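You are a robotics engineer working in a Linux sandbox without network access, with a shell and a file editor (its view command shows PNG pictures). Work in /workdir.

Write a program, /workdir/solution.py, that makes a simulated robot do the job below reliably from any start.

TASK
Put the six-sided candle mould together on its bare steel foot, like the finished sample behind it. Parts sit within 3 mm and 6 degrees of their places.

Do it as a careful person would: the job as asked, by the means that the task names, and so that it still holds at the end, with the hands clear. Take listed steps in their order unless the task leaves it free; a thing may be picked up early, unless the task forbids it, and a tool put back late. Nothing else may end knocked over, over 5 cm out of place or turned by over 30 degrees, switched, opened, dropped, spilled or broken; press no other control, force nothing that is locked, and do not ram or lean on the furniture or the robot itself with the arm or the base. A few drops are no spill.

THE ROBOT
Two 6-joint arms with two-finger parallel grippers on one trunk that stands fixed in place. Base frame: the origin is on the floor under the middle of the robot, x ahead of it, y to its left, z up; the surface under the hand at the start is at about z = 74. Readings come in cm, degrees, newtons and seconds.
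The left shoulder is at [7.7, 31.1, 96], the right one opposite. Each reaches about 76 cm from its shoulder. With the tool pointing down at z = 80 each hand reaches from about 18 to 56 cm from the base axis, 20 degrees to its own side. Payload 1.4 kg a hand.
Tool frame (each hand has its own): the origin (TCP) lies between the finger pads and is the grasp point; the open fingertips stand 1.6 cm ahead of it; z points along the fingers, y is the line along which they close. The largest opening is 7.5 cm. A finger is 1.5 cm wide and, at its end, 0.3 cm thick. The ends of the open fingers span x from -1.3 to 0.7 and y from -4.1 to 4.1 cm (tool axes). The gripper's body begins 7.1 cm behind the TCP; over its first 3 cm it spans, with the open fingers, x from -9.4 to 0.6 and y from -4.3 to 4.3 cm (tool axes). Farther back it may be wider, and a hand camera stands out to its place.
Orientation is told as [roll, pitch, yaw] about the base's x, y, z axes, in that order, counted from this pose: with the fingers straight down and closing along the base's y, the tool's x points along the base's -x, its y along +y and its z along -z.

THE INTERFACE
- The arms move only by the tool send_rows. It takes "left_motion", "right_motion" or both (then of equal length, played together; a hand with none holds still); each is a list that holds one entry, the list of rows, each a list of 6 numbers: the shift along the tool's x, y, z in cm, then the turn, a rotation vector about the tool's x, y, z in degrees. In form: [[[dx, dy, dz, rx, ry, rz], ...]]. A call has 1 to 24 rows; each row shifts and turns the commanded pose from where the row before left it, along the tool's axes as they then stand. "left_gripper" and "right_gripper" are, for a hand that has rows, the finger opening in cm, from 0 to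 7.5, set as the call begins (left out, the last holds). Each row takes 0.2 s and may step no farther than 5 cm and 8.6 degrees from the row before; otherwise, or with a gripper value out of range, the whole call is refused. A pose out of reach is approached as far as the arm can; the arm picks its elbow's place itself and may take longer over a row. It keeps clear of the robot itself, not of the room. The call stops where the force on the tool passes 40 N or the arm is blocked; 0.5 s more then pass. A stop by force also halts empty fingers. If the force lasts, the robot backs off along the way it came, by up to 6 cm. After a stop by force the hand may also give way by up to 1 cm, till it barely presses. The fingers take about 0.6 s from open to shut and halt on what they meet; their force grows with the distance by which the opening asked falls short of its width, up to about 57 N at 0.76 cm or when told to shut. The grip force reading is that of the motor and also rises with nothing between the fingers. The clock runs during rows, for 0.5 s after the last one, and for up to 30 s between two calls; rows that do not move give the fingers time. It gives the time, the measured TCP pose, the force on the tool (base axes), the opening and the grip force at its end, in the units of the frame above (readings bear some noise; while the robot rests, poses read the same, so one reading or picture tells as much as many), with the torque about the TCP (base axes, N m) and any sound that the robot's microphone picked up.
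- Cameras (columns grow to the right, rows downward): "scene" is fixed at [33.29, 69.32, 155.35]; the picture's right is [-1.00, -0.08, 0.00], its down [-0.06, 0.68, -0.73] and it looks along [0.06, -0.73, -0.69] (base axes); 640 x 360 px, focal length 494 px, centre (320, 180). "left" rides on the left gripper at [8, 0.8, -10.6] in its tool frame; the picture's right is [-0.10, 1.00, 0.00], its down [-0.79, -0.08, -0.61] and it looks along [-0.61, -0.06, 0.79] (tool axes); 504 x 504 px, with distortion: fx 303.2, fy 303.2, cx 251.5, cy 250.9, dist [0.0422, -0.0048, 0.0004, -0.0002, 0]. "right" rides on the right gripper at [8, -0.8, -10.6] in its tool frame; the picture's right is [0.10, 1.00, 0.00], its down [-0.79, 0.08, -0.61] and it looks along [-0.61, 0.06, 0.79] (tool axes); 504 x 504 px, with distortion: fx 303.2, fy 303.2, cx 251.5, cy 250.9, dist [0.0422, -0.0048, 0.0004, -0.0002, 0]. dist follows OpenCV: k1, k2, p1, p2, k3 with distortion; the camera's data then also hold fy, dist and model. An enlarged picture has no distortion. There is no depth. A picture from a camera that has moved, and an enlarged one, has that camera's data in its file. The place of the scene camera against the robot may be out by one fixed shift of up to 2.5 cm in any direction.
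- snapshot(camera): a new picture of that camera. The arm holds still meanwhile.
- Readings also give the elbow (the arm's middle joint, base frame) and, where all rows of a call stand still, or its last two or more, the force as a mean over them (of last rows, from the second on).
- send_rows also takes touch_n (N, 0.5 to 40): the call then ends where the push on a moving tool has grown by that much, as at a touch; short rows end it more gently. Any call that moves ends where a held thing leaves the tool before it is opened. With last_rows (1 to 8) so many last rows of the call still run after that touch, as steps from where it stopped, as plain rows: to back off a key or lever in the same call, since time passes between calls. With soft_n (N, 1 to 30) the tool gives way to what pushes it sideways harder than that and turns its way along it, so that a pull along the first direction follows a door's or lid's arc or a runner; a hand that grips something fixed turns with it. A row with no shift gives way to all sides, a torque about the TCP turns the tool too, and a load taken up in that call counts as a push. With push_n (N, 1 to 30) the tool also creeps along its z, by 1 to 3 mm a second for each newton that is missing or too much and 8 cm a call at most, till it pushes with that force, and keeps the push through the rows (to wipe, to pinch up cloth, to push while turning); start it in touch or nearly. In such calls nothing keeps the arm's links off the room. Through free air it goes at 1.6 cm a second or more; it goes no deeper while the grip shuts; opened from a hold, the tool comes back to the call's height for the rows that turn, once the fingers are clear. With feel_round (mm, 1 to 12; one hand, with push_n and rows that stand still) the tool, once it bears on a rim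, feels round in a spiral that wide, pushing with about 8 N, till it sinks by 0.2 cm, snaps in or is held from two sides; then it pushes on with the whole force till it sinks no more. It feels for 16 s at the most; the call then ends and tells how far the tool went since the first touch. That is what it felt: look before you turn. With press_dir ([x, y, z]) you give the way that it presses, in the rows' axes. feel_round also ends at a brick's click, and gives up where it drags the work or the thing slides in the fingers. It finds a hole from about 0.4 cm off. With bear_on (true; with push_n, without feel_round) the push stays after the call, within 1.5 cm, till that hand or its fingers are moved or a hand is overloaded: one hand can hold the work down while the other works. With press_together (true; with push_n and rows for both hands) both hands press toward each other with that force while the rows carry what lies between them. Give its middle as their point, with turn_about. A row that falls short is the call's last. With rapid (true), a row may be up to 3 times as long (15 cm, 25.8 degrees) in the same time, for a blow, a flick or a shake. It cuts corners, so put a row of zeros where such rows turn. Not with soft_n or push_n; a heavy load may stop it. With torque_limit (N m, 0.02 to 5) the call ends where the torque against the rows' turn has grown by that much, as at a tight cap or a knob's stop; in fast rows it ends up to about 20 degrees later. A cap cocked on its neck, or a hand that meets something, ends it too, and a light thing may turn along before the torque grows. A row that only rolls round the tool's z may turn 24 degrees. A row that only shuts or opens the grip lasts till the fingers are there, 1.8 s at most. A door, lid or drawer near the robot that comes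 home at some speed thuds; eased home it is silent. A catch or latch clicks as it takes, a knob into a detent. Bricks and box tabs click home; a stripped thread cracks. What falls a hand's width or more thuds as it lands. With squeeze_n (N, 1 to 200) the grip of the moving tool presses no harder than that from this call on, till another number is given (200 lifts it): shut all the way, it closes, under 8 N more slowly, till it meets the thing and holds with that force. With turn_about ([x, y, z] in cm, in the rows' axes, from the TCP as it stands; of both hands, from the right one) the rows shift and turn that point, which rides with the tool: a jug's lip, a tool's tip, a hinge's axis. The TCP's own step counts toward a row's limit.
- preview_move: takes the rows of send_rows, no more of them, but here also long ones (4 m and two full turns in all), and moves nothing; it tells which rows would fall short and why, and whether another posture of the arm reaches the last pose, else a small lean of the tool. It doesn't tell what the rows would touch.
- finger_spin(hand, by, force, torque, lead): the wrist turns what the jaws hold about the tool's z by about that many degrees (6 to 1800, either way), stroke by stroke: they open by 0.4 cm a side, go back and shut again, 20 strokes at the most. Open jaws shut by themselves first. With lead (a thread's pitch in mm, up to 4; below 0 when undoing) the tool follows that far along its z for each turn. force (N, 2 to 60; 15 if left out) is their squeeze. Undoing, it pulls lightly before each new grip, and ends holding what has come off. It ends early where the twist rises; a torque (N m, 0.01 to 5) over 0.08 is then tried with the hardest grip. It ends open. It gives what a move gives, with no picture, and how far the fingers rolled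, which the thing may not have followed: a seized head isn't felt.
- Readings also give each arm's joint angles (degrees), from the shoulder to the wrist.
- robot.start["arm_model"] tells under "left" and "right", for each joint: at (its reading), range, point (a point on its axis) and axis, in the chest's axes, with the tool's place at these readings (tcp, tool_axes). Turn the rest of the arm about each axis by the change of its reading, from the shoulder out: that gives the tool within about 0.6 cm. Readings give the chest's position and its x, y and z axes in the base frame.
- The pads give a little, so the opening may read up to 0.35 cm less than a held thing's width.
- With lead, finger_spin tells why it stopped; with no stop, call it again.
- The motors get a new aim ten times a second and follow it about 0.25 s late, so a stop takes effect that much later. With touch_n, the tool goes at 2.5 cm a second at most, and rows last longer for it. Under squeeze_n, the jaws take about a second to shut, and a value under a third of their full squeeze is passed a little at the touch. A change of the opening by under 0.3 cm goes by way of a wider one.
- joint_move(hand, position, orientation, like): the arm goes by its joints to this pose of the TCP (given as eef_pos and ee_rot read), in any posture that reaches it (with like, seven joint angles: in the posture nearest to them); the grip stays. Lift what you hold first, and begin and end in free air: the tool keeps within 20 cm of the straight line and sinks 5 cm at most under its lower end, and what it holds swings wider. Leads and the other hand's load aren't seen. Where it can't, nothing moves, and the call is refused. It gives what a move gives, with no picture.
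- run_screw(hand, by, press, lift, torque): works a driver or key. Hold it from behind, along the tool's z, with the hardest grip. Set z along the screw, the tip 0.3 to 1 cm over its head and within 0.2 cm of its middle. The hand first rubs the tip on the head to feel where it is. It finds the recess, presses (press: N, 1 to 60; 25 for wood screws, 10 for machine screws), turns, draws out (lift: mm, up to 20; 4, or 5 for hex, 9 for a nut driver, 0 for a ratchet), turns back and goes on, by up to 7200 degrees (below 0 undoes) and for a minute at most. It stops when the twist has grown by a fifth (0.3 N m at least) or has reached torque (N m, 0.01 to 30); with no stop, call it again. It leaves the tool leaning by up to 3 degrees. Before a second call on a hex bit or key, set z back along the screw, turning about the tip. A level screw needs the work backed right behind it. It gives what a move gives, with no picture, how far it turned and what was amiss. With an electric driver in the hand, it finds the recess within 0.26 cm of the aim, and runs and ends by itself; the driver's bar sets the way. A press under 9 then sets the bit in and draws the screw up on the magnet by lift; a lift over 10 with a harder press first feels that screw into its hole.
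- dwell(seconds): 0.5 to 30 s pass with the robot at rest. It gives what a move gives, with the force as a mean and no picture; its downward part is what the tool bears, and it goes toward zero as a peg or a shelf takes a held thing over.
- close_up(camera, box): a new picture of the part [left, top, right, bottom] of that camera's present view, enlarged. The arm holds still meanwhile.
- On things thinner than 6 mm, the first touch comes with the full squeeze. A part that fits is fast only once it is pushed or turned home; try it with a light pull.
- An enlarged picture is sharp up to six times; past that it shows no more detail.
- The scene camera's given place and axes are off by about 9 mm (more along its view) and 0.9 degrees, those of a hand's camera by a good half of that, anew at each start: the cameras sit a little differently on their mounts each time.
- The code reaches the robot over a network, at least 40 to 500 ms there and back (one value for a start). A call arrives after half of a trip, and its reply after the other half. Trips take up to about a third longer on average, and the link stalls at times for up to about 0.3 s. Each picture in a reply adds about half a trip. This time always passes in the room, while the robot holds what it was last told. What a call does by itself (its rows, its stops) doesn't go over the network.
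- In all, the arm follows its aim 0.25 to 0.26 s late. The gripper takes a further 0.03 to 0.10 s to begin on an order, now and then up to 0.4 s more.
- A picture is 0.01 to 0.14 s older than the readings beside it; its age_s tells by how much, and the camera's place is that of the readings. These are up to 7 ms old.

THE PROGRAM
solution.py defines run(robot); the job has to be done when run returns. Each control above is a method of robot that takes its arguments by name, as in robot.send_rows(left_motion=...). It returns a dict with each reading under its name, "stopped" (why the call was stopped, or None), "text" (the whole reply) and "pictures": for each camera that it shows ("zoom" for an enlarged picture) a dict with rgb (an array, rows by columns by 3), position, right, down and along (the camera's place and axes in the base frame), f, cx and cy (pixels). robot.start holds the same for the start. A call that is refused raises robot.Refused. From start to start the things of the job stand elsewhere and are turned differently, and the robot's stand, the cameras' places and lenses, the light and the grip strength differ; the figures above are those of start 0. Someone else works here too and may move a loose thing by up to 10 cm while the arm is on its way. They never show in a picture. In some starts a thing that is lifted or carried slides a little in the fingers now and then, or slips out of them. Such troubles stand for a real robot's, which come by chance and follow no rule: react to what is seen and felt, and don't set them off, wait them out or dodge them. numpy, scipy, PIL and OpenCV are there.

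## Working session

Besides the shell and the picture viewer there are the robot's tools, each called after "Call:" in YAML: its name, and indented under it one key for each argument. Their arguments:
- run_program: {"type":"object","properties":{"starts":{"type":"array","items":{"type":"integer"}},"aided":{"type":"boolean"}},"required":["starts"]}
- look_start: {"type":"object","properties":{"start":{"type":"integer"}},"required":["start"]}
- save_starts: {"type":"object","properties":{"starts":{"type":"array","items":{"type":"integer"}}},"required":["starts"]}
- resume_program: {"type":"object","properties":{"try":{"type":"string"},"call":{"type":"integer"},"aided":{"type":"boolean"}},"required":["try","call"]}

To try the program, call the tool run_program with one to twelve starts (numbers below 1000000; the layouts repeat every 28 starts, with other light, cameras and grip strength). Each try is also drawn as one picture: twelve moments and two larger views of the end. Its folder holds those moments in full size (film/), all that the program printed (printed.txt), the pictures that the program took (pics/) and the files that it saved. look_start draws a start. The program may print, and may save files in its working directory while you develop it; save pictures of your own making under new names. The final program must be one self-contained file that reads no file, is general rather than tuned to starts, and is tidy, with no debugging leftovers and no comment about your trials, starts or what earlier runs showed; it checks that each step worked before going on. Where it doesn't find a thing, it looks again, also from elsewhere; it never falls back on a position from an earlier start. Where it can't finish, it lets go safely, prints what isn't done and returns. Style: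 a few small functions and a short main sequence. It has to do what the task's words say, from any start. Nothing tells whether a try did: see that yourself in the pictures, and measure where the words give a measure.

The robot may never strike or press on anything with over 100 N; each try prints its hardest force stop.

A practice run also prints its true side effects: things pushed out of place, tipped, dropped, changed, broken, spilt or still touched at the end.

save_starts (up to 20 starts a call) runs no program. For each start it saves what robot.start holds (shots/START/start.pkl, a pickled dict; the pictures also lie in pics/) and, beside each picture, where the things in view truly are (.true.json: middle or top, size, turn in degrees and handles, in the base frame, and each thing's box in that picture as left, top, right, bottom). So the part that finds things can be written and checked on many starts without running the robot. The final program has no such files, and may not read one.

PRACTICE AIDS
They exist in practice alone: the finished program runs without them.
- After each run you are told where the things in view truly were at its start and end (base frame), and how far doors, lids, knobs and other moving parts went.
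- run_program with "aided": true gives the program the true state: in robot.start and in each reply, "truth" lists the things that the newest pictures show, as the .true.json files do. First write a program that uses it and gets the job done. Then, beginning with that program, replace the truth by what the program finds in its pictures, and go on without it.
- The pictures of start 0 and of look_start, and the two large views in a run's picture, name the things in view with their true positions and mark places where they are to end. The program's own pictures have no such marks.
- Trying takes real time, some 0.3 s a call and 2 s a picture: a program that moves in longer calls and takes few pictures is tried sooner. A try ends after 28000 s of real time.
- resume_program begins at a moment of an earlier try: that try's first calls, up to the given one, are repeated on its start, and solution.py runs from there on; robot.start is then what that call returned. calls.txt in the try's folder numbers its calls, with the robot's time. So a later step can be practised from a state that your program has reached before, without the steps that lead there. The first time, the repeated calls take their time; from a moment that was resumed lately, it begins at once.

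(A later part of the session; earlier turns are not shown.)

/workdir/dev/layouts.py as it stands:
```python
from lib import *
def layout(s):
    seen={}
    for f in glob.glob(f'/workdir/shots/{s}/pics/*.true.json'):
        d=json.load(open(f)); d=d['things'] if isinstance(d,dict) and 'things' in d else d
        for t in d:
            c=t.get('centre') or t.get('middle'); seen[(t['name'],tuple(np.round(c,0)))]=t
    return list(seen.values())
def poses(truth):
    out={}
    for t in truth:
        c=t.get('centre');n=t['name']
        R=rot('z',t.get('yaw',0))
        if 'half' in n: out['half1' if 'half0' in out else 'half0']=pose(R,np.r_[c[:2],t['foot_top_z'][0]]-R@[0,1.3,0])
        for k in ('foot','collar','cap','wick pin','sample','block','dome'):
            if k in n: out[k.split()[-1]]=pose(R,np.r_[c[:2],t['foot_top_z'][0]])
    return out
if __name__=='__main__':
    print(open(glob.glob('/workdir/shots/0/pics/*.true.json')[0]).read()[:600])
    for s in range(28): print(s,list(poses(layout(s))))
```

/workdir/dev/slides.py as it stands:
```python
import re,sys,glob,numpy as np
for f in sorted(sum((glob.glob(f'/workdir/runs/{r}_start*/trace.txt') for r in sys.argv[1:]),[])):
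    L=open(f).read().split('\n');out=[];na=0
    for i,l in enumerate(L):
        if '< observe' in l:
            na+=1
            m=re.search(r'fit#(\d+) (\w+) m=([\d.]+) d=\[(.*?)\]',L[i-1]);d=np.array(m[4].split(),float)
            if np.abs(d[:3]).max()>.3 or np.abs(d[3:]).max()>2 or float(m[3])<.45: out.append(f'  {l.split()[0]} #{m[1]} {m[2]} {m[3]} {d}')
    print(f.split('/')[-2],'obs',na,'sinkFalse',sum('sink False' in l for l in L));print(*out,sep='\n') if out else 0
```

Call:
run_program:
  starts: [29,30,31,34,35,38,39,40,41,42,43,46]
  aided: false

```text
start 29: the program ran to its end; ended at 477 s after 253 calls; force stops 0; side effects: none; picture: runs/024_start29/film.png
truly, at the start (base frame, cm): brass wick pin middle [51.3, -18.0, 80.7], turned -125.0 degrees; clear mould half middle [50.6, 8.1, 78.2], turned -91.0 degrees; clear mould half middle [56.5, 6.4, 78.2], turned 79.0 degrees; red collar middle [38.4, -3.5, 74.7], turned 58.0 degrees; black centring cap middle [54.5, -33.1, 74.8], turned 8.0 degrees; short amber wall middle [30.7, 53.0, 77.0], turned -90.0 degrees; short amber wall middle [34.9, 53.0, 77.0], turned -90.0 degrees; long amber wall middle [39.1, 53.0, 77.0], turned -90.0 degrees; wall rest middle [37.0, 53.0, 74.9], turned -90.0 degrees; long amber wall middle [43.3, 53.0, 77.0], turned -90.0 degrees; green stem holder middle [39.0, -56.0, 75.6], turned -90.0 degrees; glass dome middle [52.0, -50.0, 83.1], turned -90.0 degrees; walnut base middle [50.0, -70.0, 75.3], turned -90.0 degrees
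truly, at the end (base frame, cm): brass wick pin middle [50.0, -6.0, 80.6], turned -105.0 degrees; clear mould half middle [51.3, -6.0, 80.0], turned -89.0 degrees; clear mould half middle [48.7, -6.0, 80.0], turned 91.0 degrees; red collar middle [49.9, -6.0, 80.5], turned 31.0 degrees; black centring cap middle [49.9, -6.0, 84.2], turned 31.0 degrees; short amber wall middle [30.7, 53.0, 77.0], turned -90.0 degrees; short amber wall middle [34.9, 53.0, 77.0], turned -90.0 degrees; pin block middle [51.3, -18.1, 75.3], turned -125.0 degrees; long amber wall middle [39.1, 53.0, 77.0], turned -90.0 degrees; glass dome middle [52.0, -50.0, 83.1], turned -90.0 degrees; wall rest middle [37.0, 53.0, 74.9], turned -90.0 degrees; long amber wall middle [43.3, 53.0, 77.0], turned -90.0 degrees; mould foot middle [50.0, -6.0, 75.4], turned -90.0 degrees; green stem holder middle [39.0, -56.0, 75.6], turned -90.0 degrees
The mould is together.
calls 253 fits 283 real 860 cpu 98

start 30: the program ran to its end; ended at 602 s after 272 calls; force stops 0; side effects: none; picture: runs/024_start30/film.png
truly, at the start (base frame, cm): brass wick pin middle [49.2, -19.0, 80.7], turned -83.0 degrees; clear mould half middle [47.1, 12.1, 78.2], turned -152.0 degrees; clear mould half middle [39.0, -18.7, 78.2], turned -95.0 degrees; red collar middle [52.5, -27.8, 74.7], turned -33.0 degrees; black centring cap middle [37.4, -4.5, 74.8], turned 41.0 degrees; pin block middle [49.4, -19.1, 75.3], turned -83.0 degrees; mould foot middle [50.0, -6.0, 75.4], turned -90.0 degrees; glass dome middle [52.0, -50.0, 83.1], turned -90.0 degrees; green stem holder middle [39.0, -56.0, 75.6], turned -90.0 degrees; finished sample middle [67.5, -4.0, 81.9], turned -90.0 degrees
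truly, at the end (base frame, cm): brass wick pin middle [50.0, -6.0, 80.6], turned -72.0 degrees; clear mould half middle [48.7, -6.0, 80.0], turned 90.0 degrees; clear mould half middle [51.3, -6.0, 80.0], turned -90.0 degrees; red collar middle [50.0, -6.0, 80.5], turned -30.0 degrees; black centring cap middle [50.0, -6.0, 84.2], turned 30.0 degrees; short amber wall middle [30.7, 53.0, 77.0], turned -90.0 degrees; pin block middle [49.3, -19.1, 75.3], turned -83.0 degrees; short amber wall middle [34.9, 53.0, 77.0], turned -90.0 degrees; glass dome middle [52.0, -50.0, 83.1], turned -90.0 degrees; long amber wall middle [39.1, 53.0, 77.0], turned -90.0 degrees; wall rest middle [37.0, 53.0, 74.9], turned -90.0 degrees; long amber wall middle [43.3, 53.0, 77.0], turned -90.0 degrees; green stem holder middle [39.0, -56.0, 75.6], turned -90.0 degrees; mould foot middle [50.0, -6.0, 75.4], turned -90.0 degrees
The mould is together.
calls 272 fits 269 real 1015 cpu 93

start 31: the program ran to its end; ended at 501 s after 259 calls; force stops 0; side effects: none; picture: runs/024_start31/film.png
truly, at the start (base frame, cm): brass wick pin middle [43.6, -7.8, 80.7], turned -87.0 degrees; clear mould half middle [35.7, 20.6, 78.2], turned 154.0 degrees; clear mould half middle [46.0, 16.6, 78.2], turned 141.0 degrees; red collar middle [59.1, -13.1, 74.7], turned -22.0 degrees; black centring cap middle [32.3, 5.8, 74.8], turned -114.0 degrees; green stem holder middle [34.0, -46.0, 75.6], turned -90.0 degrees; glass dome middle [47.0, -40.0, 83.1], turned -90.0 degrees; walnut base middle [45.0, -60.0, 75.3], turned -90.0 degrees; mould foot middle [45.0, 4.0, 75.4], turned -90.0 degrees; pin block middle [43.7, -7.9, 75.3], turned -87.0 degrees; finished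 sample middle [62.5, 6.0, 81.9], turned -90.0 degrees; leaflet middle [63.4, -63.0, 88.8], turned -90.0 degrees
truly, at the end (base frame, cm): brass wick pin middle [45.0, 4.0, 80.6], turned -79.0 degrees; clear mould half middle [46.3, 4.0, 80.0], turned -90.0 degrees; clear mould half middle [43.7, 4.0, 80.0], turned 90.0 degrees; red collar middle [45.0, 4.0, 80.5], turned -30.0 degrees; black centring cap middle [45.0, 3.9, 84.2], turned -90.0 degrees; glass dome middle [47.0, -40.0, 83.1], turned -90.0 degrees; green stem holder middle [34.0, -46.0, 75.6], turned -90.0 degrees; pin block middle [43.7, -7.8, 75.3], turned -87.0 degrees; mould foot middle [45.0, 4.0, 75.4], turned -90.0 degrees; short amber wall middle [25.7, 63.0, 77.0], turned -90.0 degrees; short amber wall middle [29.9, 63.0, 77.0], turned -90.0 degrees
The mould is together.
calls 259 fits 233 real 903 cpu 86

start 34: the program ran to its end; ended at 496 s after 263 calls; force stops 0; side effects: none; picture: runs/024_start34/film.png
truly, at the start (base frame, cm): brass wick pin middle [59.7, -20.7, 80.7], turned -100.0 degrees; clear mould half middle [43.4, 1.3, 78.2], turned 48.0 degrees; clear mould half middle [42.0, -8.8, 78.2], turned 31.0 degrees; red collar middle [54.1, -32.0, 74.7], turned -164.0 degrees; black centring cap middle [44.3, -26.6, 74.8], turned 55.0 degrees; green stem holder middle [44.0, -56.0, 75.6], turned -90.0 degrees; glass dome middle [57.0, -50.0, 83.1], turned -90.0 degrees; mould foot middle [55.0, -6.0, 75.4], turned -90.0 degrees; walnut base middle [55.0, -70.0, 75.3], turned -90.0 degrees
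truly, at the end (base frame, cm): brass wick pin middle [55.0, -6.0, 80.6], turned -71.0 degrees; clear mould half middle [53.8, -6.0, 80.0], turned 90.0 degrees; clear mould half middle [56.4, -6.0, 80.0], turned -90.0 degrees; red collar middle [55.1, -6.0, 80.5], turned -150.0 degrees; black centring cap middle [55.1, -6.0, 84.2], turned 30.0 degrees; short amber wall middle [35.7, 53.0, 77.0], turned -90.0 degrees; short amber wall middle [39.9, 53.0, 77.0], turned -90.0 degrees; long amber wall middle [44.1, 53.0, 77.0], turned -90.0 degrees; wall rest middle [42.0, 53.0, 74.9], turned -90.0 degrees; glass dome middle [57.0, -50.0, 83.1], turned -90.0 degrees; long amber wall middle [48.3, 53.0, 77.0], turned -90.0 degrees; green stem holder middle [44.0, -56.0, 75.6], turned -90.0 degrees; pin block middle [59.7, -20.8, 75.3], turned -99.0 degrees
The mould is together.
calls 263 fits 249 real 868 cpu 88

start 35: the program ran to its end; ended at 545 s after 254 calls; force stops 0; side effects: none; picture: runs/024_start35/film.png
truly, at the start (base frame, cm): brass wick pin middle [54.9, -14.5, 80.7], turned -78.0 degrees; clear mould half middle [30.8, -6.3, 78.2], turned -71.0 degrees; clear mould half middle [41.4, 10.0, 78.2], turned 29.0 degrees; red collar middle [43.6, -20.1, 74.7], turned 115.0 degrees; black centring cap middle [42.3, -32.7, 74.8], turned -49.0 degrees; mould foot middle [45.0, -6.0, 75.4], turned -90.0 degrees; glass dome middle [47.0, -50.0, 83.1], turned -90.0 degrees; pin block middle [55.1, -14.6, 75.3], turned -78.0 degrees; green stem holder middle [34.0, -56.0, 75.6], turned -90.0 degrees; finished sample middle [62.5, -4.0, 81.9], turned -90.0 degrees
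truly, at the end (base frame, cm): brass wick pin middle [45.0, -6.0, 80.6], turned -60.0 degrees; clear mould half middle [46.3, -6.0, 80.0], turned -90.0 degrees; clear mould half middle [43.7, -6.0, 80.0], turned 90.0 degrees; red collar middle [45.0, -6.1, 80.5], turned 150.0 degrees; black centring cap middle [45.0, -6.0, 84.2], turned 30.0 degrees; glass dome middle [47.0, -50.0, 83.1], turned -90.0 degrees; short amber wall middle [25.7, 53.0, 77.0], turned -90.0 degrees; short amber wall middle [29.9, 53.0, 77.0], turned -90.0 degrees; long amber wall middle [34.1, 53.0, 77.0], turned -90.0 degrees; long amber wall middle [38.3, 53.0, 77.0], turned -90.0 degrees; wall rest middle [32.0, 53.0, 74.9], turned -90.0 degrees; mould foot middle [45.0, -6.0, 75.4], turned -90.0 degrees; green stem holder middle [34.0, -56.0, 75.6], turned -90.0 degrees; pin block middle [55.0, -14.6, 75.3], turned -79.0 degrees
The mould is together.
calls 254 fits 215 real 892 cpu 81

start 38: the program ran to its end; ended at 565 s after 245 calls; force stops 0; side effects: none; picture: runs/024_start38/film.png
truly, at the start (base frame, cm): brass wick pin middle [55.1, -8.7, 80.7], turned -62.0 degrees; clear mould half middle [43.5, 20.1, 78.2], turned -1.0 degrees; clear mould half middle [55.8, 15.5, 78.2], turned 26.0 degrees; red collar middle [44.7, -6.7, 74.7], turned 84.0 degrees; black centring cap middle [46.4, -20.6, 74.8], turned -59.0 degrees; short amber wall middle [35.7, 63.0, 77.0], turned -90.0 degrees; pin block middle [55.3, -8.7, 75.3], turned -62.0 degrees; short amber wall middle [39.9, 63.0, 77.0], turned -90.0 degrees; long amber wall middle [44.1, 63.0, 77.0], turned -90.0 degrees; glass dome middle [57.0, -40.0, 83.1], turned -90.0 degrees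; wall rest middle [42.0, 63.0, 74.9], turned -90.0 degrees; long amber wall middle [48.3, 63.0, 77.0], turned -90.0 degrees; mould foot middle [55.0, 4.0, 75.4], turned -90.0 degrees; green stem holder middle [44.0, -46.0, 75.6], turned -90.0 degrees
truly, at the end (base frame, cm): brass wick pin middle [55.0, 4.0, 80.6], turned -48.0 degrees; clear mould half middle [56.4, 4.0, 80.0], turned -90.0 degrees; clear mould half middle [53.7, 4.0, 80.0], turned 90.0 degrees; red collar middle [55.1, 4.0, 80.5], turned 89.0 degrees; black centring cap middle [55.1, 3.9, 84.2], turned 30.0 degrees; glass dome middle [57.0, -40.0, 83.1], turned -90.0 degrees; green stem holder middle [44.0, -46.0, 75.6], turned -90.0 degrees; pin block middle [55.2, -8.6, 75.3], turned -62.0 degrees; short amber wall middle [35.7, 63.0, 77.0], turned -90.0 degrees
The mould is together.
calls 245 fits 220 real 872 cpu 80

start 39: the program ran to its end; ended at 496 s after 255 calls; force stops 0; side effects: none; picture: runs/024_start39/film.png
truly, at the start (base frame, cm): brass wick pin middle [46.9, -14.4, 80.7], turned -82.0 degrees; clear mould half middle [29.7, -20.7, 78.2], turned 64.0 degrees; clear mould half middle [39.4, 15.6, 78.2], turned -13.0 degrees; red collar middle [38.4, -20.0, 74.7], turned 46.0 degrees; black centring cap middle [29.4, -6.3, 74.8], turned -128.0 degrees; mould foot middle [45.0, -1.0, 75.4], turned -90.0 degrees; pin block middle [47.1, -14.5, 75.3], turned -82.0 degrees; glass dome middle [47.0, -45.0, 83.1], turned -90.0 degrees; green stem holder middle [34.0, -51.0, 75.6], turned -90.0 degrees; finished sample middle [62.5, 1.0, 81.9], turned -90.0 degrees
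truly, at the end (base frame, cm): brass wick pin middle [45.0, -1.0, 80.6], turned -75.0 degrees; clear mould half middle [43.7, -1.0, 80.0], turned 90.0 degrees; clear mould half middle [46.3, -1.0, 80.0], turned -90.0 degrees; red collar middle [45.0, -1.0, 80.5], turned 30.0 degrees; black centring cap middle [45.0, -0.9, 84.2], turned -90.0 degrees; glass dome middle [47.0, -45.0, 83.1], turned -90.0 degrees; pin block middle [47.2, -14.4, 75.3], turned -82.0 degrees; short amber wall middle [25.7, 58.0, 77.0], turned -90.0 degrees; green stem holder middle [34.0, -51.0, 75.6], turned -90.0 degrees; short amber wall middle [29.9, 58.0, 77.0], turned -90.0 degrees; long amber wall middle [34.1, 58.0, 77.0], turned -90.0 degrees; long amber wall middle [38.3, 58.0, 77.0], turned -90.0 degrees; wall rest middle [32.0, 58.0, 74.9], turned -90.0 degrees; mould foot middle [45.0, -1.0, 75.4], turned -90.0 degrees
The mould is together.
calls 255 fits 214 real 890 cpu 86

start 40: the program ran to its end; ended at 504 s after 259 calls; force stops 0; side effects: none; picture: runs/024_start40/film.png
truly, at the start (base frame, cm): brass wick pin middle [55.0, -17.4, 80.7], turned -87.0 degrees; clear mould half middle [39.2, 12.6, 78.2], turned 102.0 degrees; clear mould half middle [53.1, 6.7, 78.2], turned -65.0 degrees; red collar middle [37.0, -8.8, 74.7], turned -177.0 degrees; black centring cap middle [45.4, -19.9, 74.8], turned -104.0 degrees; short amber wall middle [30.7, 53.0, 77.0], turned -90.0 degrees; short amber wall middle [34.9, 53.0, 77.0], turned -90.0 degrees; long amber wall middle [39.1, 53.0, 77.0], turned -90.0 degrees; green stem holder middle [39.0, -56.0, 75.6], turned -90.0 degrees; wall rest middle [37.0, 53.0, 74.9], turned -90.0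 degrees; long amber wall middle [43.3, 53.0, 77.0], turned -90.0 degrees; glass dome middle [52.0, -50.0, 83.1], turned -90.0 degrees; walnut base middle [50.0, -70.0, 75.3], turned -90.0 degrees
truly, at the end (base frame, cm): brass wick pin middle [50.0, -6.0, 80.6], turned -71.0 degrees; clear mould half middle [48.7, -6.0, 80.0], turned 90.0 degrees; clear mould half middle [51.3, -6.0, 80.0], turned -90.0 degrees; red collar middle [50.0, -6.1, 80.5], turned 150.0 degrees; black centring cap middle [50.0, -6.1, 84.2], turned -90.0 degrees; short amber wall middle [30.7, 53.0, 77.0], turned -90.0 degrees; short amber wall middle [34.9, 53.0, 77.0], turned -90.0 degrees; long amber wall middle [39.1, 53.0, 77.0], turned -90.0 degrees; glass dome middle [52.0, -50.0, 83.1], turned -90.0 degrees; wall rest middle [37.0, 53.0, 74.9], turned -90.0 degrees; long amber wall middle [43.3, 53.0, 77.0], turned -90.0 degrees; pin block middle [55.1, -17.6, 75.3], turned -87.0 degrees; green stem holder middle [39.0, -56.0, 75.6], turned -90.0 degrees; mould foot middle [50.0, -6.0, 75.4], turned -90.0 degrees
The mould is together.
calls 259 fits 255 real 910 cpu 96

start 41: the program ran to its end; ended at 599 s after 279 calls; force stops 0; side effects: none; picture: runs/024_start41/film.png
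truly, at the start (base frame, cm): brass wick pin middle [58.6, -2.9, 80.7], turned -108.0 degrees; clear mould half middle [52.8, 27.5, 78.2], turned 66.0 degrees; clear mould half middle [42.2, 29.1, 78.2], turned 63.0 degrees; red collar middle [43.7, 19.3, 74.7], turned -179.0 degrees; black centring cap middle [47.7, -6.1, 74.8], turned 129.0 degrees; green stem holder middle [39.0, -41.0, 75.6], turned -90.0 degrees; glass dome middle [52.0, -35.0, 83.1], turned -90.0 degrees; mould foot middle [50.0, 9.0, 75.4], turned -90.0 degrees; walnut base middle [50.0, -55.0, 75.3], turned -90.0 degrees; short stem middle [51.0, -68.5, 77.1], turned -90.0 degrees; finished sample middle [67.5, 11.0, 81.9], turned -90.0 degrees; pin block middle [58.7, -3.0, 75.3], turned -108.0 degrees; leaflet middle [68.4, -58.0, 88.8], turned -90.0 degrees
truly, at the end (base frame, cm): brass wick pin middle [50.0, 9.0, 80.6], turned -99.0 degrees; clear mould half middle [48.7, 9.0, 80.0], turned 90.0 degrees; clear mould half middle [51.3, 9.1, 80.0], turned -90.0 degrees; red collar middle [50.0, 9.0, 80.5], turned 149.0 degrees; black centring cap middle [50.0, 9.0, 84.2], turned 150.0 degrees; glass dome middle [52.0, -35.0, 83.1], turned -90.0 degrees; mould foot middle [50.0, 9.0, 75.4], turned -90.0 degrees
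the collar is no longer where it was
The mould is together.
calls 279 fits 295 real 1053 cpu 116

start 42: the program ran to its end; ended at 499 s after 256 calls; force stops 0; side effects: none; picture: runs/024_start42/film.png
truly, at the start (base frame, cm): brass wick pin middle [59.0, -1.9, 80.7], turned -74.0 degrees; clear mould half middle [40.3, 22.3, 78.2], turned 108.0 degrees; clear mould half middle [55.0, 27.6, 78.2], turned -178.0 degrees; red collar middle [40.0, -7.1, 74.7], turned 141.0 degrees; black centring cap middle [47.2, -18.2, 74.8], turned -23.0 degrees; mould foot middle [50.0, 9.0, 75.4], turned -90.0 degrees; glass dome middle [52.0, -35.0, 83.1], turned -90.0 degrees; pin block middle [59.2, -2.0, 75.3], turned -74.0 degrees; green stem holder middle [39.0, -41.0, 75.6], turned -90.0 degrees; finished sample middle [67.5, 11.0, 81.9], turned -90.0 degrees
truly, at the end (base frame, cm): brass wick pin middle [50.0, 9.0, 80.6], turned -70.0 degrees; clear mould half middle [48.7, 9.0, 80.0], turned 90.0 degrees; clear mould half middle [51.3, 9.0, 80.0], turned -90.0 degrees; red collar middle [50.1, 9.0, 80.5], turned 150.0 degrees; black centring cap middle [50.1, 9.0, 84.2], turned 30.0 degrees; glass dome middle [52.0, -35.0, 83.1], turned -90.0 degrees; green stem holder middle [39.0, -41.0, 75.6], turned -90.0 degrees; mould foot middle [50.0, 9.0, 75.4], turned -90.0 degrees
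The mould is together.
calls 256 fits 226 real 875 cpu 89

start 43: the program ran to its end; ended at 542 s after 259 calls; force stops 0; side effects: none; picture: runs/024_start43/film.png
truly, at the start (base frame, cm): brass wick pin middle [52.9, -15.9, 80.7], turned -61.0 degrees; clear mould half middle [27.8, -7.4, 78.2], turned 22.0 degrees; clear mould half middle [29.8, 5.7, 78.2], turned -32.0 degrees; red collar middle [42.8, -24.1, 74.7], turned -28.0 degrees; black centring cap middle [30.0, -22.7, 74.8], turned 58.0 degrees; glass dome middle [42.0, -50.0, 83.1], turned -90.0 degrees; mould foot middle [40.0, -6.0, 75.4], turned -90.0 degrees; pin block middle [53.1, -15.9, 75.3], turned -61.0 degrees; finished sample middle [57.5, -4.0, 81.9], turned -90.0 degrees
truly, at the end (base frame, cm): brass wick pin middle [40.0, -6.0, 80.6], turned -41.0 degrees; clear mould half middle [38.7, -6.0, 80.0], turned 90.0 degrees; clear mould half middle [41.3, -6.0, 80.0], turned -90.0 degrees; red collar middle [40.0, -6.0, 80.5], turned -30.0 degrees; black centring cap middle [40.0, -6.0, 84.2], turned 30.0 degrees; glass dome middle [42.0, -50.0, 83.1], turned -90.0 degrees; long amber wall middle [29.1, 53.0, 77.0], turned -90.0 degrees; short amber wall middle [24.9, 53.0, 77.0], turned -90.0 degrees; long amber wall middle [33.3, 53.0, 77.0], turned -90.0 degrees; short amber wall middle [20.7, 53.0, 77.0], turned -90.0 degrees; wall rest middle [27.0, 53.0, 74.9], turned -90.0 degrees; mould foot middle [40.0, -6.0, 75.4], turned -90.0 degrees; pin block middle [53.0, -15.9, 75.3], turned -61.0 degrees
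The mould is together.
calls 259 fits 225 real 897 cpu 83

start 46: the program ran to its end; ended at 580 s after 257 calls; force stops 0; side effects: none; picture: runs/024_start46/film.png
truly, at the start (base frame, cm): brass wick pin middle [51.2, -14.3, 80.7], turned -117.0 degrees; clear mould half middle [41.5, 15.9, 78.2], turned -158.0 degrees; clear mould half middle [38.0, -6.8, 78.2], turned -131.0 degrees; red collar middle [39.8, -19.4, 74.7], turned -45.0 degrees; black centring cap middle [54.2, -21.7, 74.8], turned 176.0 degrees; pin block middle [51.3, -14.5, 75.3], turned -117.0 degrees; mould foot middle [50.0, -1.0, 75.4], turned -90.0 degrees; glass dome middle [52.0, -45.0, 83.1], turned -90.0 degrees; green stem holder middle [39.0, -51.0, 75.6], turned -90.0 degrees; finished sample middle [67.5, 1.0, 81.9], turned -90.0 degrees
truly, at the end (base frame, cm): brass wick pin middle [50.0, -1.0, 80.6], turned -108.0 degrees; clear mould half middle [48.7, -1.0, 80.0], turned 90.0 degrees; clear mould half middle [51.3, -1.0, 80.0], turned -90.0 degrees; red collar middle [50.0, -1.0, 80.5], turned -30.0 degrees; black centring cap middle [50.1, -1.0, 84.2], turned 150.0 degrees; glass dome middle [52.0, -45.0, 83.1], turned -90.0 degrees; green stem holder middle [39.0, -51.0, 75.6], turned -90.0 degrees; pin block middle [51.1, -14.5, 75.3], turned -117.0 degrees; short amber wall middle [30.7, 58.0, 77.0], turned -90.0 degrees; short amber wall middle [34.9, 58.0, 77.0], turned -90.0 degrees; long amber wall middle [39.1, 58.0, 77.0], turned -90.0 degrees; wall rest middle [37.0, 58.0, 74.9], turned -90.0 degrees; long amber wall middle [43.3, 58.0, 77.0], turned -90.0 degrees
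The mould is together.
calls 257 fits 240 real 962 cpu 98
```

View /workdir/runs/024_start41/film.png

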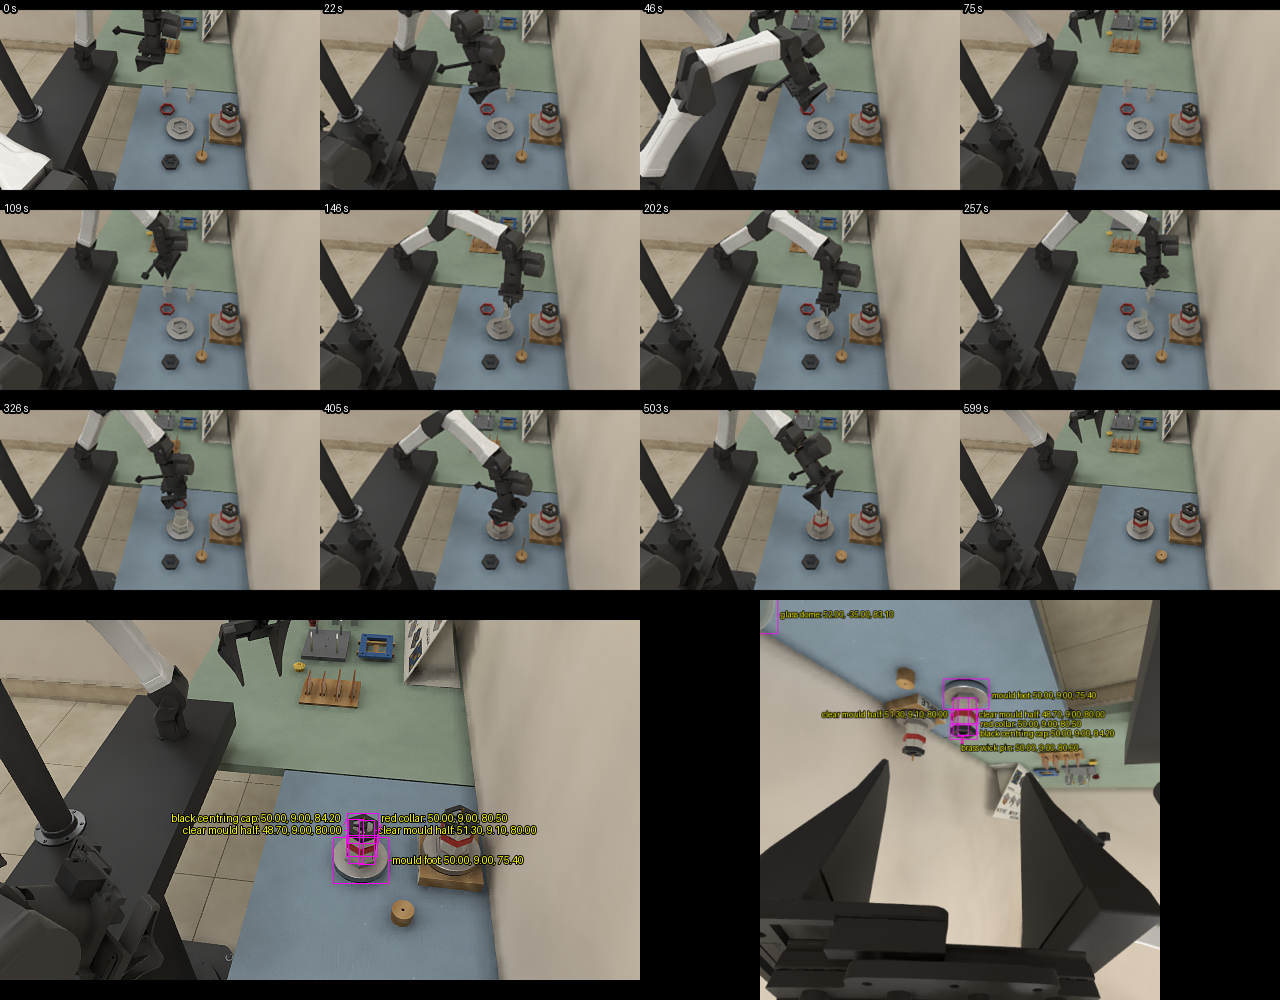

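```bash
cd /workdir; cp solution.py dev/sol_024.py; python dev/slides.py 024 2>&1 | tail -30; grep -c "sink False" runs/024*/trace.txt; grep -h "^.\{12\} *! " runs/024*/trace.txt | cut -c1-150; cat dev/mock.py
```

```text
  180 #199 pin 0.84 [-0.41  0.15  0.05  0.09  0.51 -0.  ]
  188 #209 pin 0.87 [-0.02 -0.    0.41  0.08  0.03 -0.  ]
024_start30 obs 39 sinkFalse 0
  52 #66 half 0.66 [ 0.02 -0.1  -0.09 -2.62 -1.43  0.24]
  96 #107 half 0.61 [-0.07 -0.05  0.33 -0.3   0.32 -0.56]
  185 #187 pin 0.84 [-0.47 -0.07 -0.18 -0.3   0.03 -0.  ]
  239 #236 cap 0.78 [-0.   -0.   -0.49 -0.02 -1.05 -0.37]
024_start31 obs 35 sinkFalse 0
  93 #95 half 0.56 [ 0.01 -0.32  0.24 -2.88  0.45  1.52]
  186 #177 pin 0.93 [-0.17  0.29  0.32  0.62  0.18 -0.  ]
024_start34 obs 37 sinkFalse 0
024_start35 obs 34 sinkFalse 0
  183 #160 pin 0.87 [-0.17 -0.17  0.37 -0.18 -0.54 -0.  ]
024_start38 obs 29 sinkFalse 0
  54 #62 half 0.58 [-0.09 -0.12 -0.2  -2.51  1.4  -0.51]
  96 #101 half 0.52 [-0.21  0.24 -0.38 -1.08 -0.02 -0.2 ]
024_start39 obs 34 sinkFalse 0
  57 #59 half 0.71 [-0.27 -0.01 -0.22 -2.53  1.19 -0.53]
  74 #74 half 0.69 [-0.05 -0.13 -0.32 -2.08  0.77  0.16]
  113 #104 half 0.61 [ 0.05 -0.15 -0.28 -2.88 -1.27 -0.11]
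024_start40 obs 37 sinkFalse 0
  56 #64 half 0.52 [ 0.15  0.1   0.32 -0.4   0.42  0.22]
  192 #196 pin 0.77 [-0.42 -0.06 -0.32 -0.04 -0.27 -0.  ]
024_start41 obs 36 sinkFalse 0
  209 #223 pin 0.87 [-0.69  0.55  0.04  0.37 -0.1  -0.  ]
024_start42 obs 32 sinkFalse 0
  179 #168 pin 0.91 [-0.37  0.31  0.09  0.64  0.19  0.  ]
024_start43 obs 35 sinkFalse 0
024_start46 obs 35 sinkFalse 0
  95 #114 half 0.67 [-0.14 -0.12  0.36 -0.18  1.45  0.83]
runs/024_start29/trace.txt:0
runs/024_start30/trace.txt:0
runs/024_start31/trace.txt:0
runs/024_start34/trace.txt:0
runs/024_start35/trace.txt:0
runs/024_start38/trace.txt:0
runs/024_start39/trace.txt:0
runs/024_start40/trace.txt:0
runs/024_start41/trace.txt:0
runs/024_start42/trace.txt:0
runs/024_start43/trace.txt:0
runs/024_start46/trace.txt:0
 144  325.8   ! pick Trouble('the collar is no longer where it was')
 144  325.8  ! assemble Trouble('the collar is no longer where it was')
"""Kinematic dry run: perfect arms, truth-based vision."""
import sys
from layouts import *
import layouts, lib
G=lib.__dict__
SH={'half0':HALF,'half1':HALF,'collar':COLLAR,'cap':CAP,'pin':PIN,'foot':FOOT,'block':BLOCK,'sample':SAMPLE}
DOME=Shape('pale',lathe([(0,0),(5.9,0),(5.9,18.3),(0,18.3)],16))
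WALL=Shape('pale',box((25,26),(-40,40),(0,40)))
class World:
    def __init__(w,s):
        W=poses(layout(s));F=W['foot']=shift(*W['foot'][:2,3],74)@FACING
        W['sample']=shift(F[0,3]+17.5,F[1,3]+2,74)@FACING;W['block']=shift(*W['pin'][:2,3],74);W.pop('dome',None)
        w.W=W;w.fixed=np.r_[apply(shift(F[0,3]+2,F[1,3]-44,74),DOME.cloud),apply(shift(F[0,3],F[1,3],74),WALL.cloud)]
        w.ftree=cKDTree(w.fixed)
        w.start=pickle.load(open(f'/workdir/shots/{s}/start.pkl','rb'))
        w.T={k:pose(Rotation.from_euler('xyz',w.start[k+'_ee_rot'],degrees=True).as_matrix()@DOWN,w.start[k+'_eef_pos']) for k in SHOULDER}
        w.mount={k:inv(w.T[k])@cam_of(w.start['pictures'][k]) for k in SHOULDER}
        w.op={k:7.5 for k in SHOULDER};w.held={k:None for k in SHOULDER};w.calls=0;w.near={};w.hook=None
    class Refused(Exception): pass
    def reply(w,stopped=None):
        r={'stopped':stopped,'text':''}
        for k in SHOULDER:
            r[k+'_eef_pos']=w.T[k][:3,3].copy();r[k+'_ee_rot']=Rotation.from_matrix(w.T[k][:3,:3]@DOWN).as_euler('xyz',degrees=True);r[k+'_opening']=w.op[k]
        return r
    def send_rows(w,**k):
        w.calls+=1
        side='left' if 'left_motion' in k else 'right'
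        g=k.get(side+'_gripper')
        if g is not None:
            if g>w.op[side]: w.held[side]=None
            was=w.op[side];w.op[side]=g
            if g==0:
                for n in('half0','half1','collar','cap','pin'):
                    p=apply(inv(w.T[side])@w.W[n],SH[n].cloud);p=p[(abs(p[:,0]+.2)<1)&(p[:,2]<1.7)&(p[:,2]>-1)&(abs(p[:,1])<was/2)]
                    if len(p): w.held[side]=(n,inv(w.T[side])@w.W[n]);w.op[side]=max(.2,min(np.ptp(p[:,1]),5.7)-.1)
        for row in k[side+'_motion'][0]:
            assert np.linalg.norm(row[:3])<=5 and np.linalg.norm(row[3:])<=8.6
            w.T[side]=w.T[side]@untwist(np.array(row))
            if w.held[side]: w.W[w.held[side][0]]=w.T[side]@w.held[side][1]
            p=apply(w.T[side],hand_cloud(round(w.op[side])))
            for n,d in (('fixed',w.ftree.query(p,distance_upper_bound=9)[0].min()),('table',p[:,2].min()-74),('spare',margin(side,inverse(side,w.T[side]))),('arms',np.linalg.norm(w.T['left'][:3,3]-w.T['right'][:3,3]))): w.near[n]=min(w.near.get(n,99),round(float(d),1))
            if w.hook and w.hook(w,side): return w.reply('the held thing left the tool')
        return w.reply()
    def pic(w,camera):
        w.calls+=1;C=w.T[camera]@w.mount[camera];p=dict(w.start['pictures'][camera])
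        p.update(position=C[:3,3],right=C[:3,0],down=C[:3,1],along=C[:3,2]);return p
    def snapshot(w,camera): return {'pictures':{camera:w.pic(camera)}}
    def close_up(w,camera,box): return {'pictures':{'zoom':w.pic(camera)}}
    def like(w,shape):
        if shape not in SH.values(): return [(FOOT,w.W['foot'])] if shape.paint=='pale' else []
        return [(shape,w.W[n]) for n in SH if SH[n] is shape]
def patch(w):
    def vinit(self,picture,camera,blockers=np.zeros((0,4,3))):
        self.camera,self.blockers,self.f=camera,blockers,picture['f'];self.centre=np.array([251.,251]);self.size=np.array([504,504])
    View.__init__=vinit
    def fit(shape,guess,views,slack,lean,swing=None):
        if shape.paint=='black' and shape is not CAP: return guess,.9
        for sh,T in w.like(shape):
            opts=[T@spin('z',a) for a in range(0,360,5 if sh in(PIN,BLOCK) else sh.symmetry)]
            if sh in(PIN,COLLAR): opts+=[U@shift(*sh.middle)@spin('x',180)@shift(*-sh.middle) for U in opts]
            T=min(opts,key=lambda U:apart(U,guess)[1]);c=shift(*shape.middle);d,a=apart(T@c,guess@c)
            vis=max(visible_edges(shape,T,v)[2] for v in views)
            if d<3*slack+.3 and a<3*max(lean,swing or 0)+8:
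                if vis>.1:
                    w.vis=min(getattr(w,'vis',1),round(float(vis),2));return T,.8
                print('   hidden',[n for n in SH if SH[n] is shape],vis)
        return guess,.05
    def search(shape,view,stances,centre,reach,step=.4,keep=4):
        return [(.5,T) for sh,T in w.like(shape) if abs(apply(T,sh.middle)[:2]-centre[:2]).max()<reach+1 and visible_edges(shape,T,view)[2]>.3
                and any(abs(S[2,2]-T[2,2])<.2 and abs(apply(S,sh.middle)[2]-apply(T,sh.middle)[2])<1 for S in stances)]
    G.update(FRICTION=np.zeros(6),fit=fit,search=search,painted=lambda *a:1)
def judge(w):
    F=inv(w.W['foot']);bad=[]
    for n in('half0','half1','collar','cap','pin'):
        T=F@w.W[n]
        if np.linalg.norm(apply(T,SH[n].middle*(0,0,1))-(0,0,SEATS[SH[n]]+SH[n].middle[2]))>.3 or abs(T[2,2])<.99: bad.append(n)
    return bad
if __name__=='__main__':
    import traceback
    for s in map(int,sys.argv[1:] or range(28)):
        w=World(s);patch(w);t=time.time()
        try: G['run'](w)
        except Exception as e:
            print('  ',repr(e),[f.name for f in traceback.extract_tb(e.__traceback__)][2:])
        print(s,'bad',judge(w),'calls',w.calls,w.near,'vis',getattr(w,'vis',0),'%.0fs'%(time.time()-t),flush=True)
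```

```bash
cd /workdir; for s in 1 3 7 10 15 11; do echo "== $s"; n=$(grep -n "FORCED" runs/023_start$s/trace.txt | cut -d: -f1); tail -n +$n runs/023_start$s/trace.txt | grep "FORCED\|TRUTH\|< seek True\|! [a-z_]* Trouble\|< next_move" | grep -v "! assemble" | cut -c1-170 | sed 's/  */ /g' | head -9; done
```

```text
== 1
 46 106.4 FORCED DROP second half ('half', 0, 'lift') [48.92 11.01 85.61]
 48 109.7 ! line Trouble('the arm stopped: the thing left the tool')
 48 109.7 ! pick Trouble('the arm stopped: the thing left the tool')
 52 116.8 TRUTH ('half', [45.2, 8.4, 75.3], -92.0, 90)
 54 116.8 < seek True
 54 116.8 ! next_move Trouble('no grasp fits the second half')
 57 139.9 < seek True
 57 139.9 ! next_move Trouble('no grasp fits the second half')
 60 161.4 < seek True
== 3
 55 134.3 FORCED DROP second half ('half', 0, 'swing') [38.26 17.22 91.7 ]
 57 137.9 ! travel Trouble('the arm stopped: the thing left the tool')
 57 137.9 ! insert Trouble('the arm stopped: the thing left the tool')
 61 144.9 TRUTH ('half', [33.3, 14.3, 75.9], 101.0, 94) ('cap', [32.3, 5.5, 74.8], -114.0, 0)
 62 144.9 < seek True
 62 144.9 ! next_move Trouble('no grasp fits the second half')
 66 169.8 < seek True
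 66 169.8 ! next_move Trouble('no grasp fits the second half')
 71 192.8 < seek True
== 7
 50 113.3 FORCED DROP first half ('half', 0, 'gate') [45.35 -8.33 90.28]
 52 117.0 ! travel Trouble('the arm stopped: the thing left the tool')
 52 117.0 ! insert Trouble('the arm stopped: the thing left the tool')
 56 123.8 TRUTH ('pin', [55.2, -14.8, 80.7], -78.0, 1) ('half', [52.5, -8.3, 75.8], -167.0, 95) ('block', [55.1, -14.6, 75.3], -79.0, 0)
 86 262.0 < seek True
 86 262.0 ! next_move Trouble('no grasp fits the first half')
 133 483.9 < seek True
 133 483.9 ! next_move Trouble('no grasp fits the first half')
 227 897.7 < seek True
== 10
 93 224.2 FORCED DROP first half ('half', 1, 'swing') [54.7 11.82 88.91]
 95 228.7 ! travel Trouble('the arm stopped: the thing left the tool')
 95 228.7 ! insert Trouble('the arm stopped: the thing left the tool')
 99 236.4 TRUTH ('half', [52.2, 21.0, 75.3], 8.0, 94)
 100 236.4 < seek True
 100 236.4 < next_move first half left cost 30.8 final False q=[ 8. 55. 85. 39. 33. -91.] idx 49 pitch 31
 103 262.3 ! locate Trouble('the first half is no longer where it was')
 103 262.3 ! pick Trouble('the first half is no longer where it was')
 106 269.3 < seek True
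== 15
 175 438.5 FORCED DROP wick pin ('pin', 0, 'swing') [ 48.96 -11.02 95.23]
 177 442.6 ! travel Trouble('the arm stopped: the thing left the tool')
 177 442.6 ! insert Trouble('the arm stopped: the thing left the tool')
 180 447.9 TRUTH ('pin', [42.9, -13.4, 74.2], 90.0, 90) ('half', [41.3, -6.0, 80.0], -91.0, 0) ('collar', [40.0, -5.9, 80.5], -31.0, 0)
 183 447.9 < seek True
 183 447.9 ! next_move Trouble('no grasp fits the wick pin')
 188 464.1 < seek True
 188 464.1 ! next_move Trouble('no grasp fits the wick pin')
 193 480.1 < seek True
== 11
 145 311.5 FORCED DROP collar ('collar', 0, 'gate') [44.55 -2.61 88.97]
 147 316.2 ! travel Trouble('the arm stopped: the thing left the tool')
 147 316.2 ! insert Trouble('the arm stopped: the thing left the tool')
 151 323.1 TRUTH ('collar', [46.9, -2.2, 83.1], 70.0, 68)
 207 473.2 ! survey Trouble('not found: collar')
 267 636.1 ! survey Trouble('not found: collar')
 327 797.2 ! survey Trouble('not found: collar')
 388 958.6 ! survey Trouble('not found: collar')
 448 1119.2 ! survey Trouble('not found: collar')
```

```bash
cd /workdir; for s in 1 3 7 10 15; do n=$(grep -n "FORCED" runs/023_start$s/trace.txt | cut -d: -f1); tail -n +$n runs/023_start$s/trace.txt | grep -B12 -m1 "< seek True" | grep "fit#" | cut -c1-160| sed 's/  */ /g' | tail -7; echo; done;  sed -n '/^ 100 /,/^ 103 .*! pick/p' runs/023_start10/trace.txt | cut -c1-170 | sed 's/  */ /g' | tail -22
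```

```text
 53 116.8 fit#66 half m=0.34 d=[ 0.03 -0.05 -0.06 -0.28 -0.18 -0.02] at=[47.51 22.18 82.29] tilt=179.5 vis=[1.0] 0.6s
 54 116.8 fit#67 half m=0.82 d=[ 0.19 0.05 -0.13 -0.32 5.15 -0.2 ] at=[48.8 9.06 74.02] tilt=89.7 vis=[1.0] 0.6s
 54 116.8 fit#68 half m=0.65 d=[-0.02 0.04 -0.64 0.1 5.2 0.19] at=[40.32 9.18 74.05] tilt=90.1 vis=[1.0] 0.4s
 54 116.8 fit#69 half m=0.23 d=[-0.15 -0.35 -0.03 0.38 -0.28 4.6 ] at=[44.62 3.64 73.68] tilt=90.4 vis=[1.0] 0.4s
 54 116.8 fit#70 half m=0.61 d=[-0.02 -0.02 -0.01 0.09 -0. -0.04] at=[48.82 9.06 74. ] tilt=89.7 vis=[1.0] 0.5s
 54 116.8 fit#71 half m=0.60 d=[ 0.02 -0.01 -0.01 -0.01 0.06 -0.04] at=[48.82 9.06 74.01] tilt=89.7 vis=[1.0] 0.6s
 54 116.8 fit#72 half m=0.65 d=[-0. -0.01 0.01 -0.24 0.09 -0.01] at=[40.32 9.18 74.04] tilt=90.1 vis=[1.0] 0.5s

 62 144.9 fit#62 half m=0.58 d=[-0.1 0.29 -0.05 -0.26 1.61 0.01] at=[37.05 16.26 76.61] tilt=94.3 vis=[1.0] 0.2s
 62 144.9 fit#63 half m=0.27 d=[ 0.01 -0.08 0.02 0.92 0.19 -2.49] at=[29.01 13.69 76.89] tilt=93.1 vis=[1.0] 0.2s
 62 144.9 fit#64 half m=0.43 d=[-0.04 -0.08 -0.44 1.78 -2.73 -2.74] at=[37.75 15.02 74.05] tilt=91.7 vis=[1.0] 0.2s
 62 144.9 fit#65 half m=0.73 d=[-0.04 -0.05 0.01 0.38 -0.26 -0.26] at=[37.05 16.27 76.64] tilt=93.8 vis=[1.0] 0.2s
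 62 144.9 fit#66 half m=0.58 d=[-0.03 0.05 -0.01 -0.31 -0.13 0.21] at=[37.06 16.26 76.61] tilt=94.2 vis=[1.0] 0.2s
 62 144.9 fit#67 half m=0.69 d=[ 0. -0. 0. -0.09 -0.04 -0.06] at=[28.91 13.91 76.08] tilt=86.2 vis=[1.0] 0.4s

 86 262.0 fit#145 half m=0.34 d=[-0.11 0.25 -0.56 -2.31 -2.27 1.16] at=[ 52.52 -13.18 76.84] tilt=96.3 vis=[0.89] 0.8s
 86 262.0 fit#146 half m=0.50 d=[-0.08 0.49 0.02 -2.74 0.07 -3.09] at=[51.75 -4.75 76.59] tilt=96.7 vis=[0.91] 0.7s
 86 262.0 fit#147 half m=0.40 d=[-0.15 -0. 0.09 0.21 0.47 4.64] at=[53.86 -4.62 74.02] tilt=90.2 vis=[0.88] 0.7s
 86 262.0 fit#148 half m=0.44 d=[ 0.02 0.06 -0.01 -0.13 0.09 -0.21] at=[51.79 -4.74 76.55] tilt=96.9 vis=[0.92] 0.5s
 86 262.0 fit#149 half m=0.38 d=[-0.08 -0.08 -0.08 -0.12 1.4 -1.5 ] at=[51.9 -4.62 76.44] tilt=95.5 vis=[0.9] 0.7s
 86 262.0 fit#150 half m=0.50 d=[ 0.01 0.02 0. -0.3 0.23 -0.08] at=[ 53.48 -13. 75.6 ] tilt=83.6 vis=[0.9] 0.7s

 100 236.4 fit#102 half m=0.43 d=[ 0.09 -0.1 -0.12 2.86 0.92 -0.4 ] at=[51.04 24.82 76.78] tilt=91.1 vis=[1.0] 0.4s
 100 236.4 fit#103 half m=0.53 d=[0.26 0.03 0.15 0.18 4.05 0.28] at=[52.5 16.67 76.83] tilt=93.8 vis=[1.0] 0.3s
 100 236.4 fit#104 half m=0.23 d=[-0.5 -0.24 -0.07 0.89 -1.71 -5.35] at=[54.83 16.94 73.82] tilt=90.8 vis=[1.0] 0.4s
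 100 236.4 fit#105 half m=0.40 d=[ 0.02 0. -0.01 0.05 -0.2 -0.01] at=[52.51 16.66 76.8 ] tilt=93.6 vis=[1.0] 0.3s
 100 236.4 fit#106 half m=0.46 d=[-0.01 -0. 0.01 -0.49 -0.26 1.24] at=[52.48 16.69 76.88] tilt=94.3 vis=[1.0] 0.3s
 100 236.4 fit#107 half m=0.44 d=[ 0.01 -0.01 0. -0.05 -0.01 -0.03] at=[51.32 25.06 76.28] tilt=86.2 vis=[1.0] 0.3s

 182 447.9 fit#185 pin m=0.05 d=[ 0.2 -0.43 0.03 1.46 0.46 0. ] at=[40.38 -4.9 76.08] tilt=12.6 vis=[0.81] 0.5s
 182 447.9 fit#186 pin m=0.08 d=[-0.26 0.35 0. -0.25 -0.19 -0. ] at=[42.63 -4.2 76.16] tilt=23.4 vis=[1.0] 0.5s
 182 447.9 fit#187 pin m=0.30 d=[ 0.51 0.74 -0.04 -2.78 2.22 0. ] at=[40.92 -5.49 76. ] tilt=14.7 vis=[0.73] 0.4s
 182 447.9 fit#188 pin m=0.13 d=[-0.27 -0.29 0.03 -0.57 -1.31 0. ] at=[41.28 -3.12 76.15] tilt=22.4 vis=[1.0] 0.4s
 183 447.9 fit#189 pin m=0.96 d=[-0.07 -0.09 0.14 -0.07 0.04 0. ] at=[ 37.28 -12.6 74.1 ] tilt=89.9 vis=[1.0] 0.4s
 183 447.9 fit#190 pin m=0.25 d=[ 0.35 0.03 -0.11 0.48 -2.65 0. ] at=[ 35.52 -13.29 74.28] tilt=90.5 vis=[1.0] 0.3s
 183 447.9 fit#191 pin m=0.19 d=[ 0.22 0. -0.2 0.67 -1.4 -0. ] at=[36.51 -8.4 74.27] tilt=90.7 vis=[0.65] 0.3s

 100 236.4 fit#104 half m=0.23 d=[-0.5 -0.24 -0.07 0.89 -1.71 -5.35] at=[54.83 16.94 73.82] tilt=90.8 vis=[1.0] 0.4s
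 100 236.4 fit#105 half m=0.40 d=[ 0.02 0. -0.01 0.05 -0.2 -0.01] at=[52.51 16.66 76.8 ] tilt=93.6 vis=[1.0] 0.3s
 100 236.4 fit#106 half m=0.46 d=[-0.01 -0. 0.01 -0.49 -0.26 1.24] at=[52.48 16.69 76.88] tilt=94.3 vis=[1.0] 0.3s
 100 236.4 fit#107 half m=0.44 d=[ 0.01 -0.01 0. -0.05 -0.01 -0.03] at=[51.32 25.06 76.28] tilt=86.2 vis=[1.0] 0.3s
 100 236.4 < confirm 0.53
 100 236.4 < seek True
 100 236.4 > next_move 
 100 236.4 < next_move first half left cost 30.8 final False q=[ 8. 55. 85. 39. 33. -91.] idx 49 pitch 31
 100 236.4 > pick left first half 
 100 236.4 > fingers left 7.50
 101 256.5 < fingers 7.5
 101 256.5 > travel left [51.12 30.53 96.14]
 102 262.3 > locate left first half
 102 262.3 > confirm left first half [52.5 16.67 76.83] 
 103 262.3 fit#108 half m=0.81 d=[ 0.02 -0.03 -0.02 0.26 -0.14 1.11] at=[52.3 16.9 76.84] tilt=93.6 vis=[1.0] 0.1s
 103 262.3 fit#109 half m=0.61 d=[-0.05 -0.04 0.02 -0.13 0.3 0.94] at=[52.32 16.93 76.91] tilt=93.9 vis=[1.0] 0.2s
 103 262.3 fit#110 half m=0.60 d=[-0.05 0.03 0. -0.29 -0.43 0.03] at=[52.3 16.91 76.82] tilt=94.1 vis=[1.0] 0.7s
 103 262.3 fit#111 half m=0.88 d=[-0. -0. 0. -0.06 0. -0.01] at=[51.11 25.3 76.32] tilt=86.5 vis=[1.0] 0.6s
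 103 262.3 < confirm 0.88
 103 262.3 > lose first half
 103 262.3 ! locate Trouble('the first half is no longer where it was')
 103 262.3 ! pick Trouble('the first half is no longer where it was')
```

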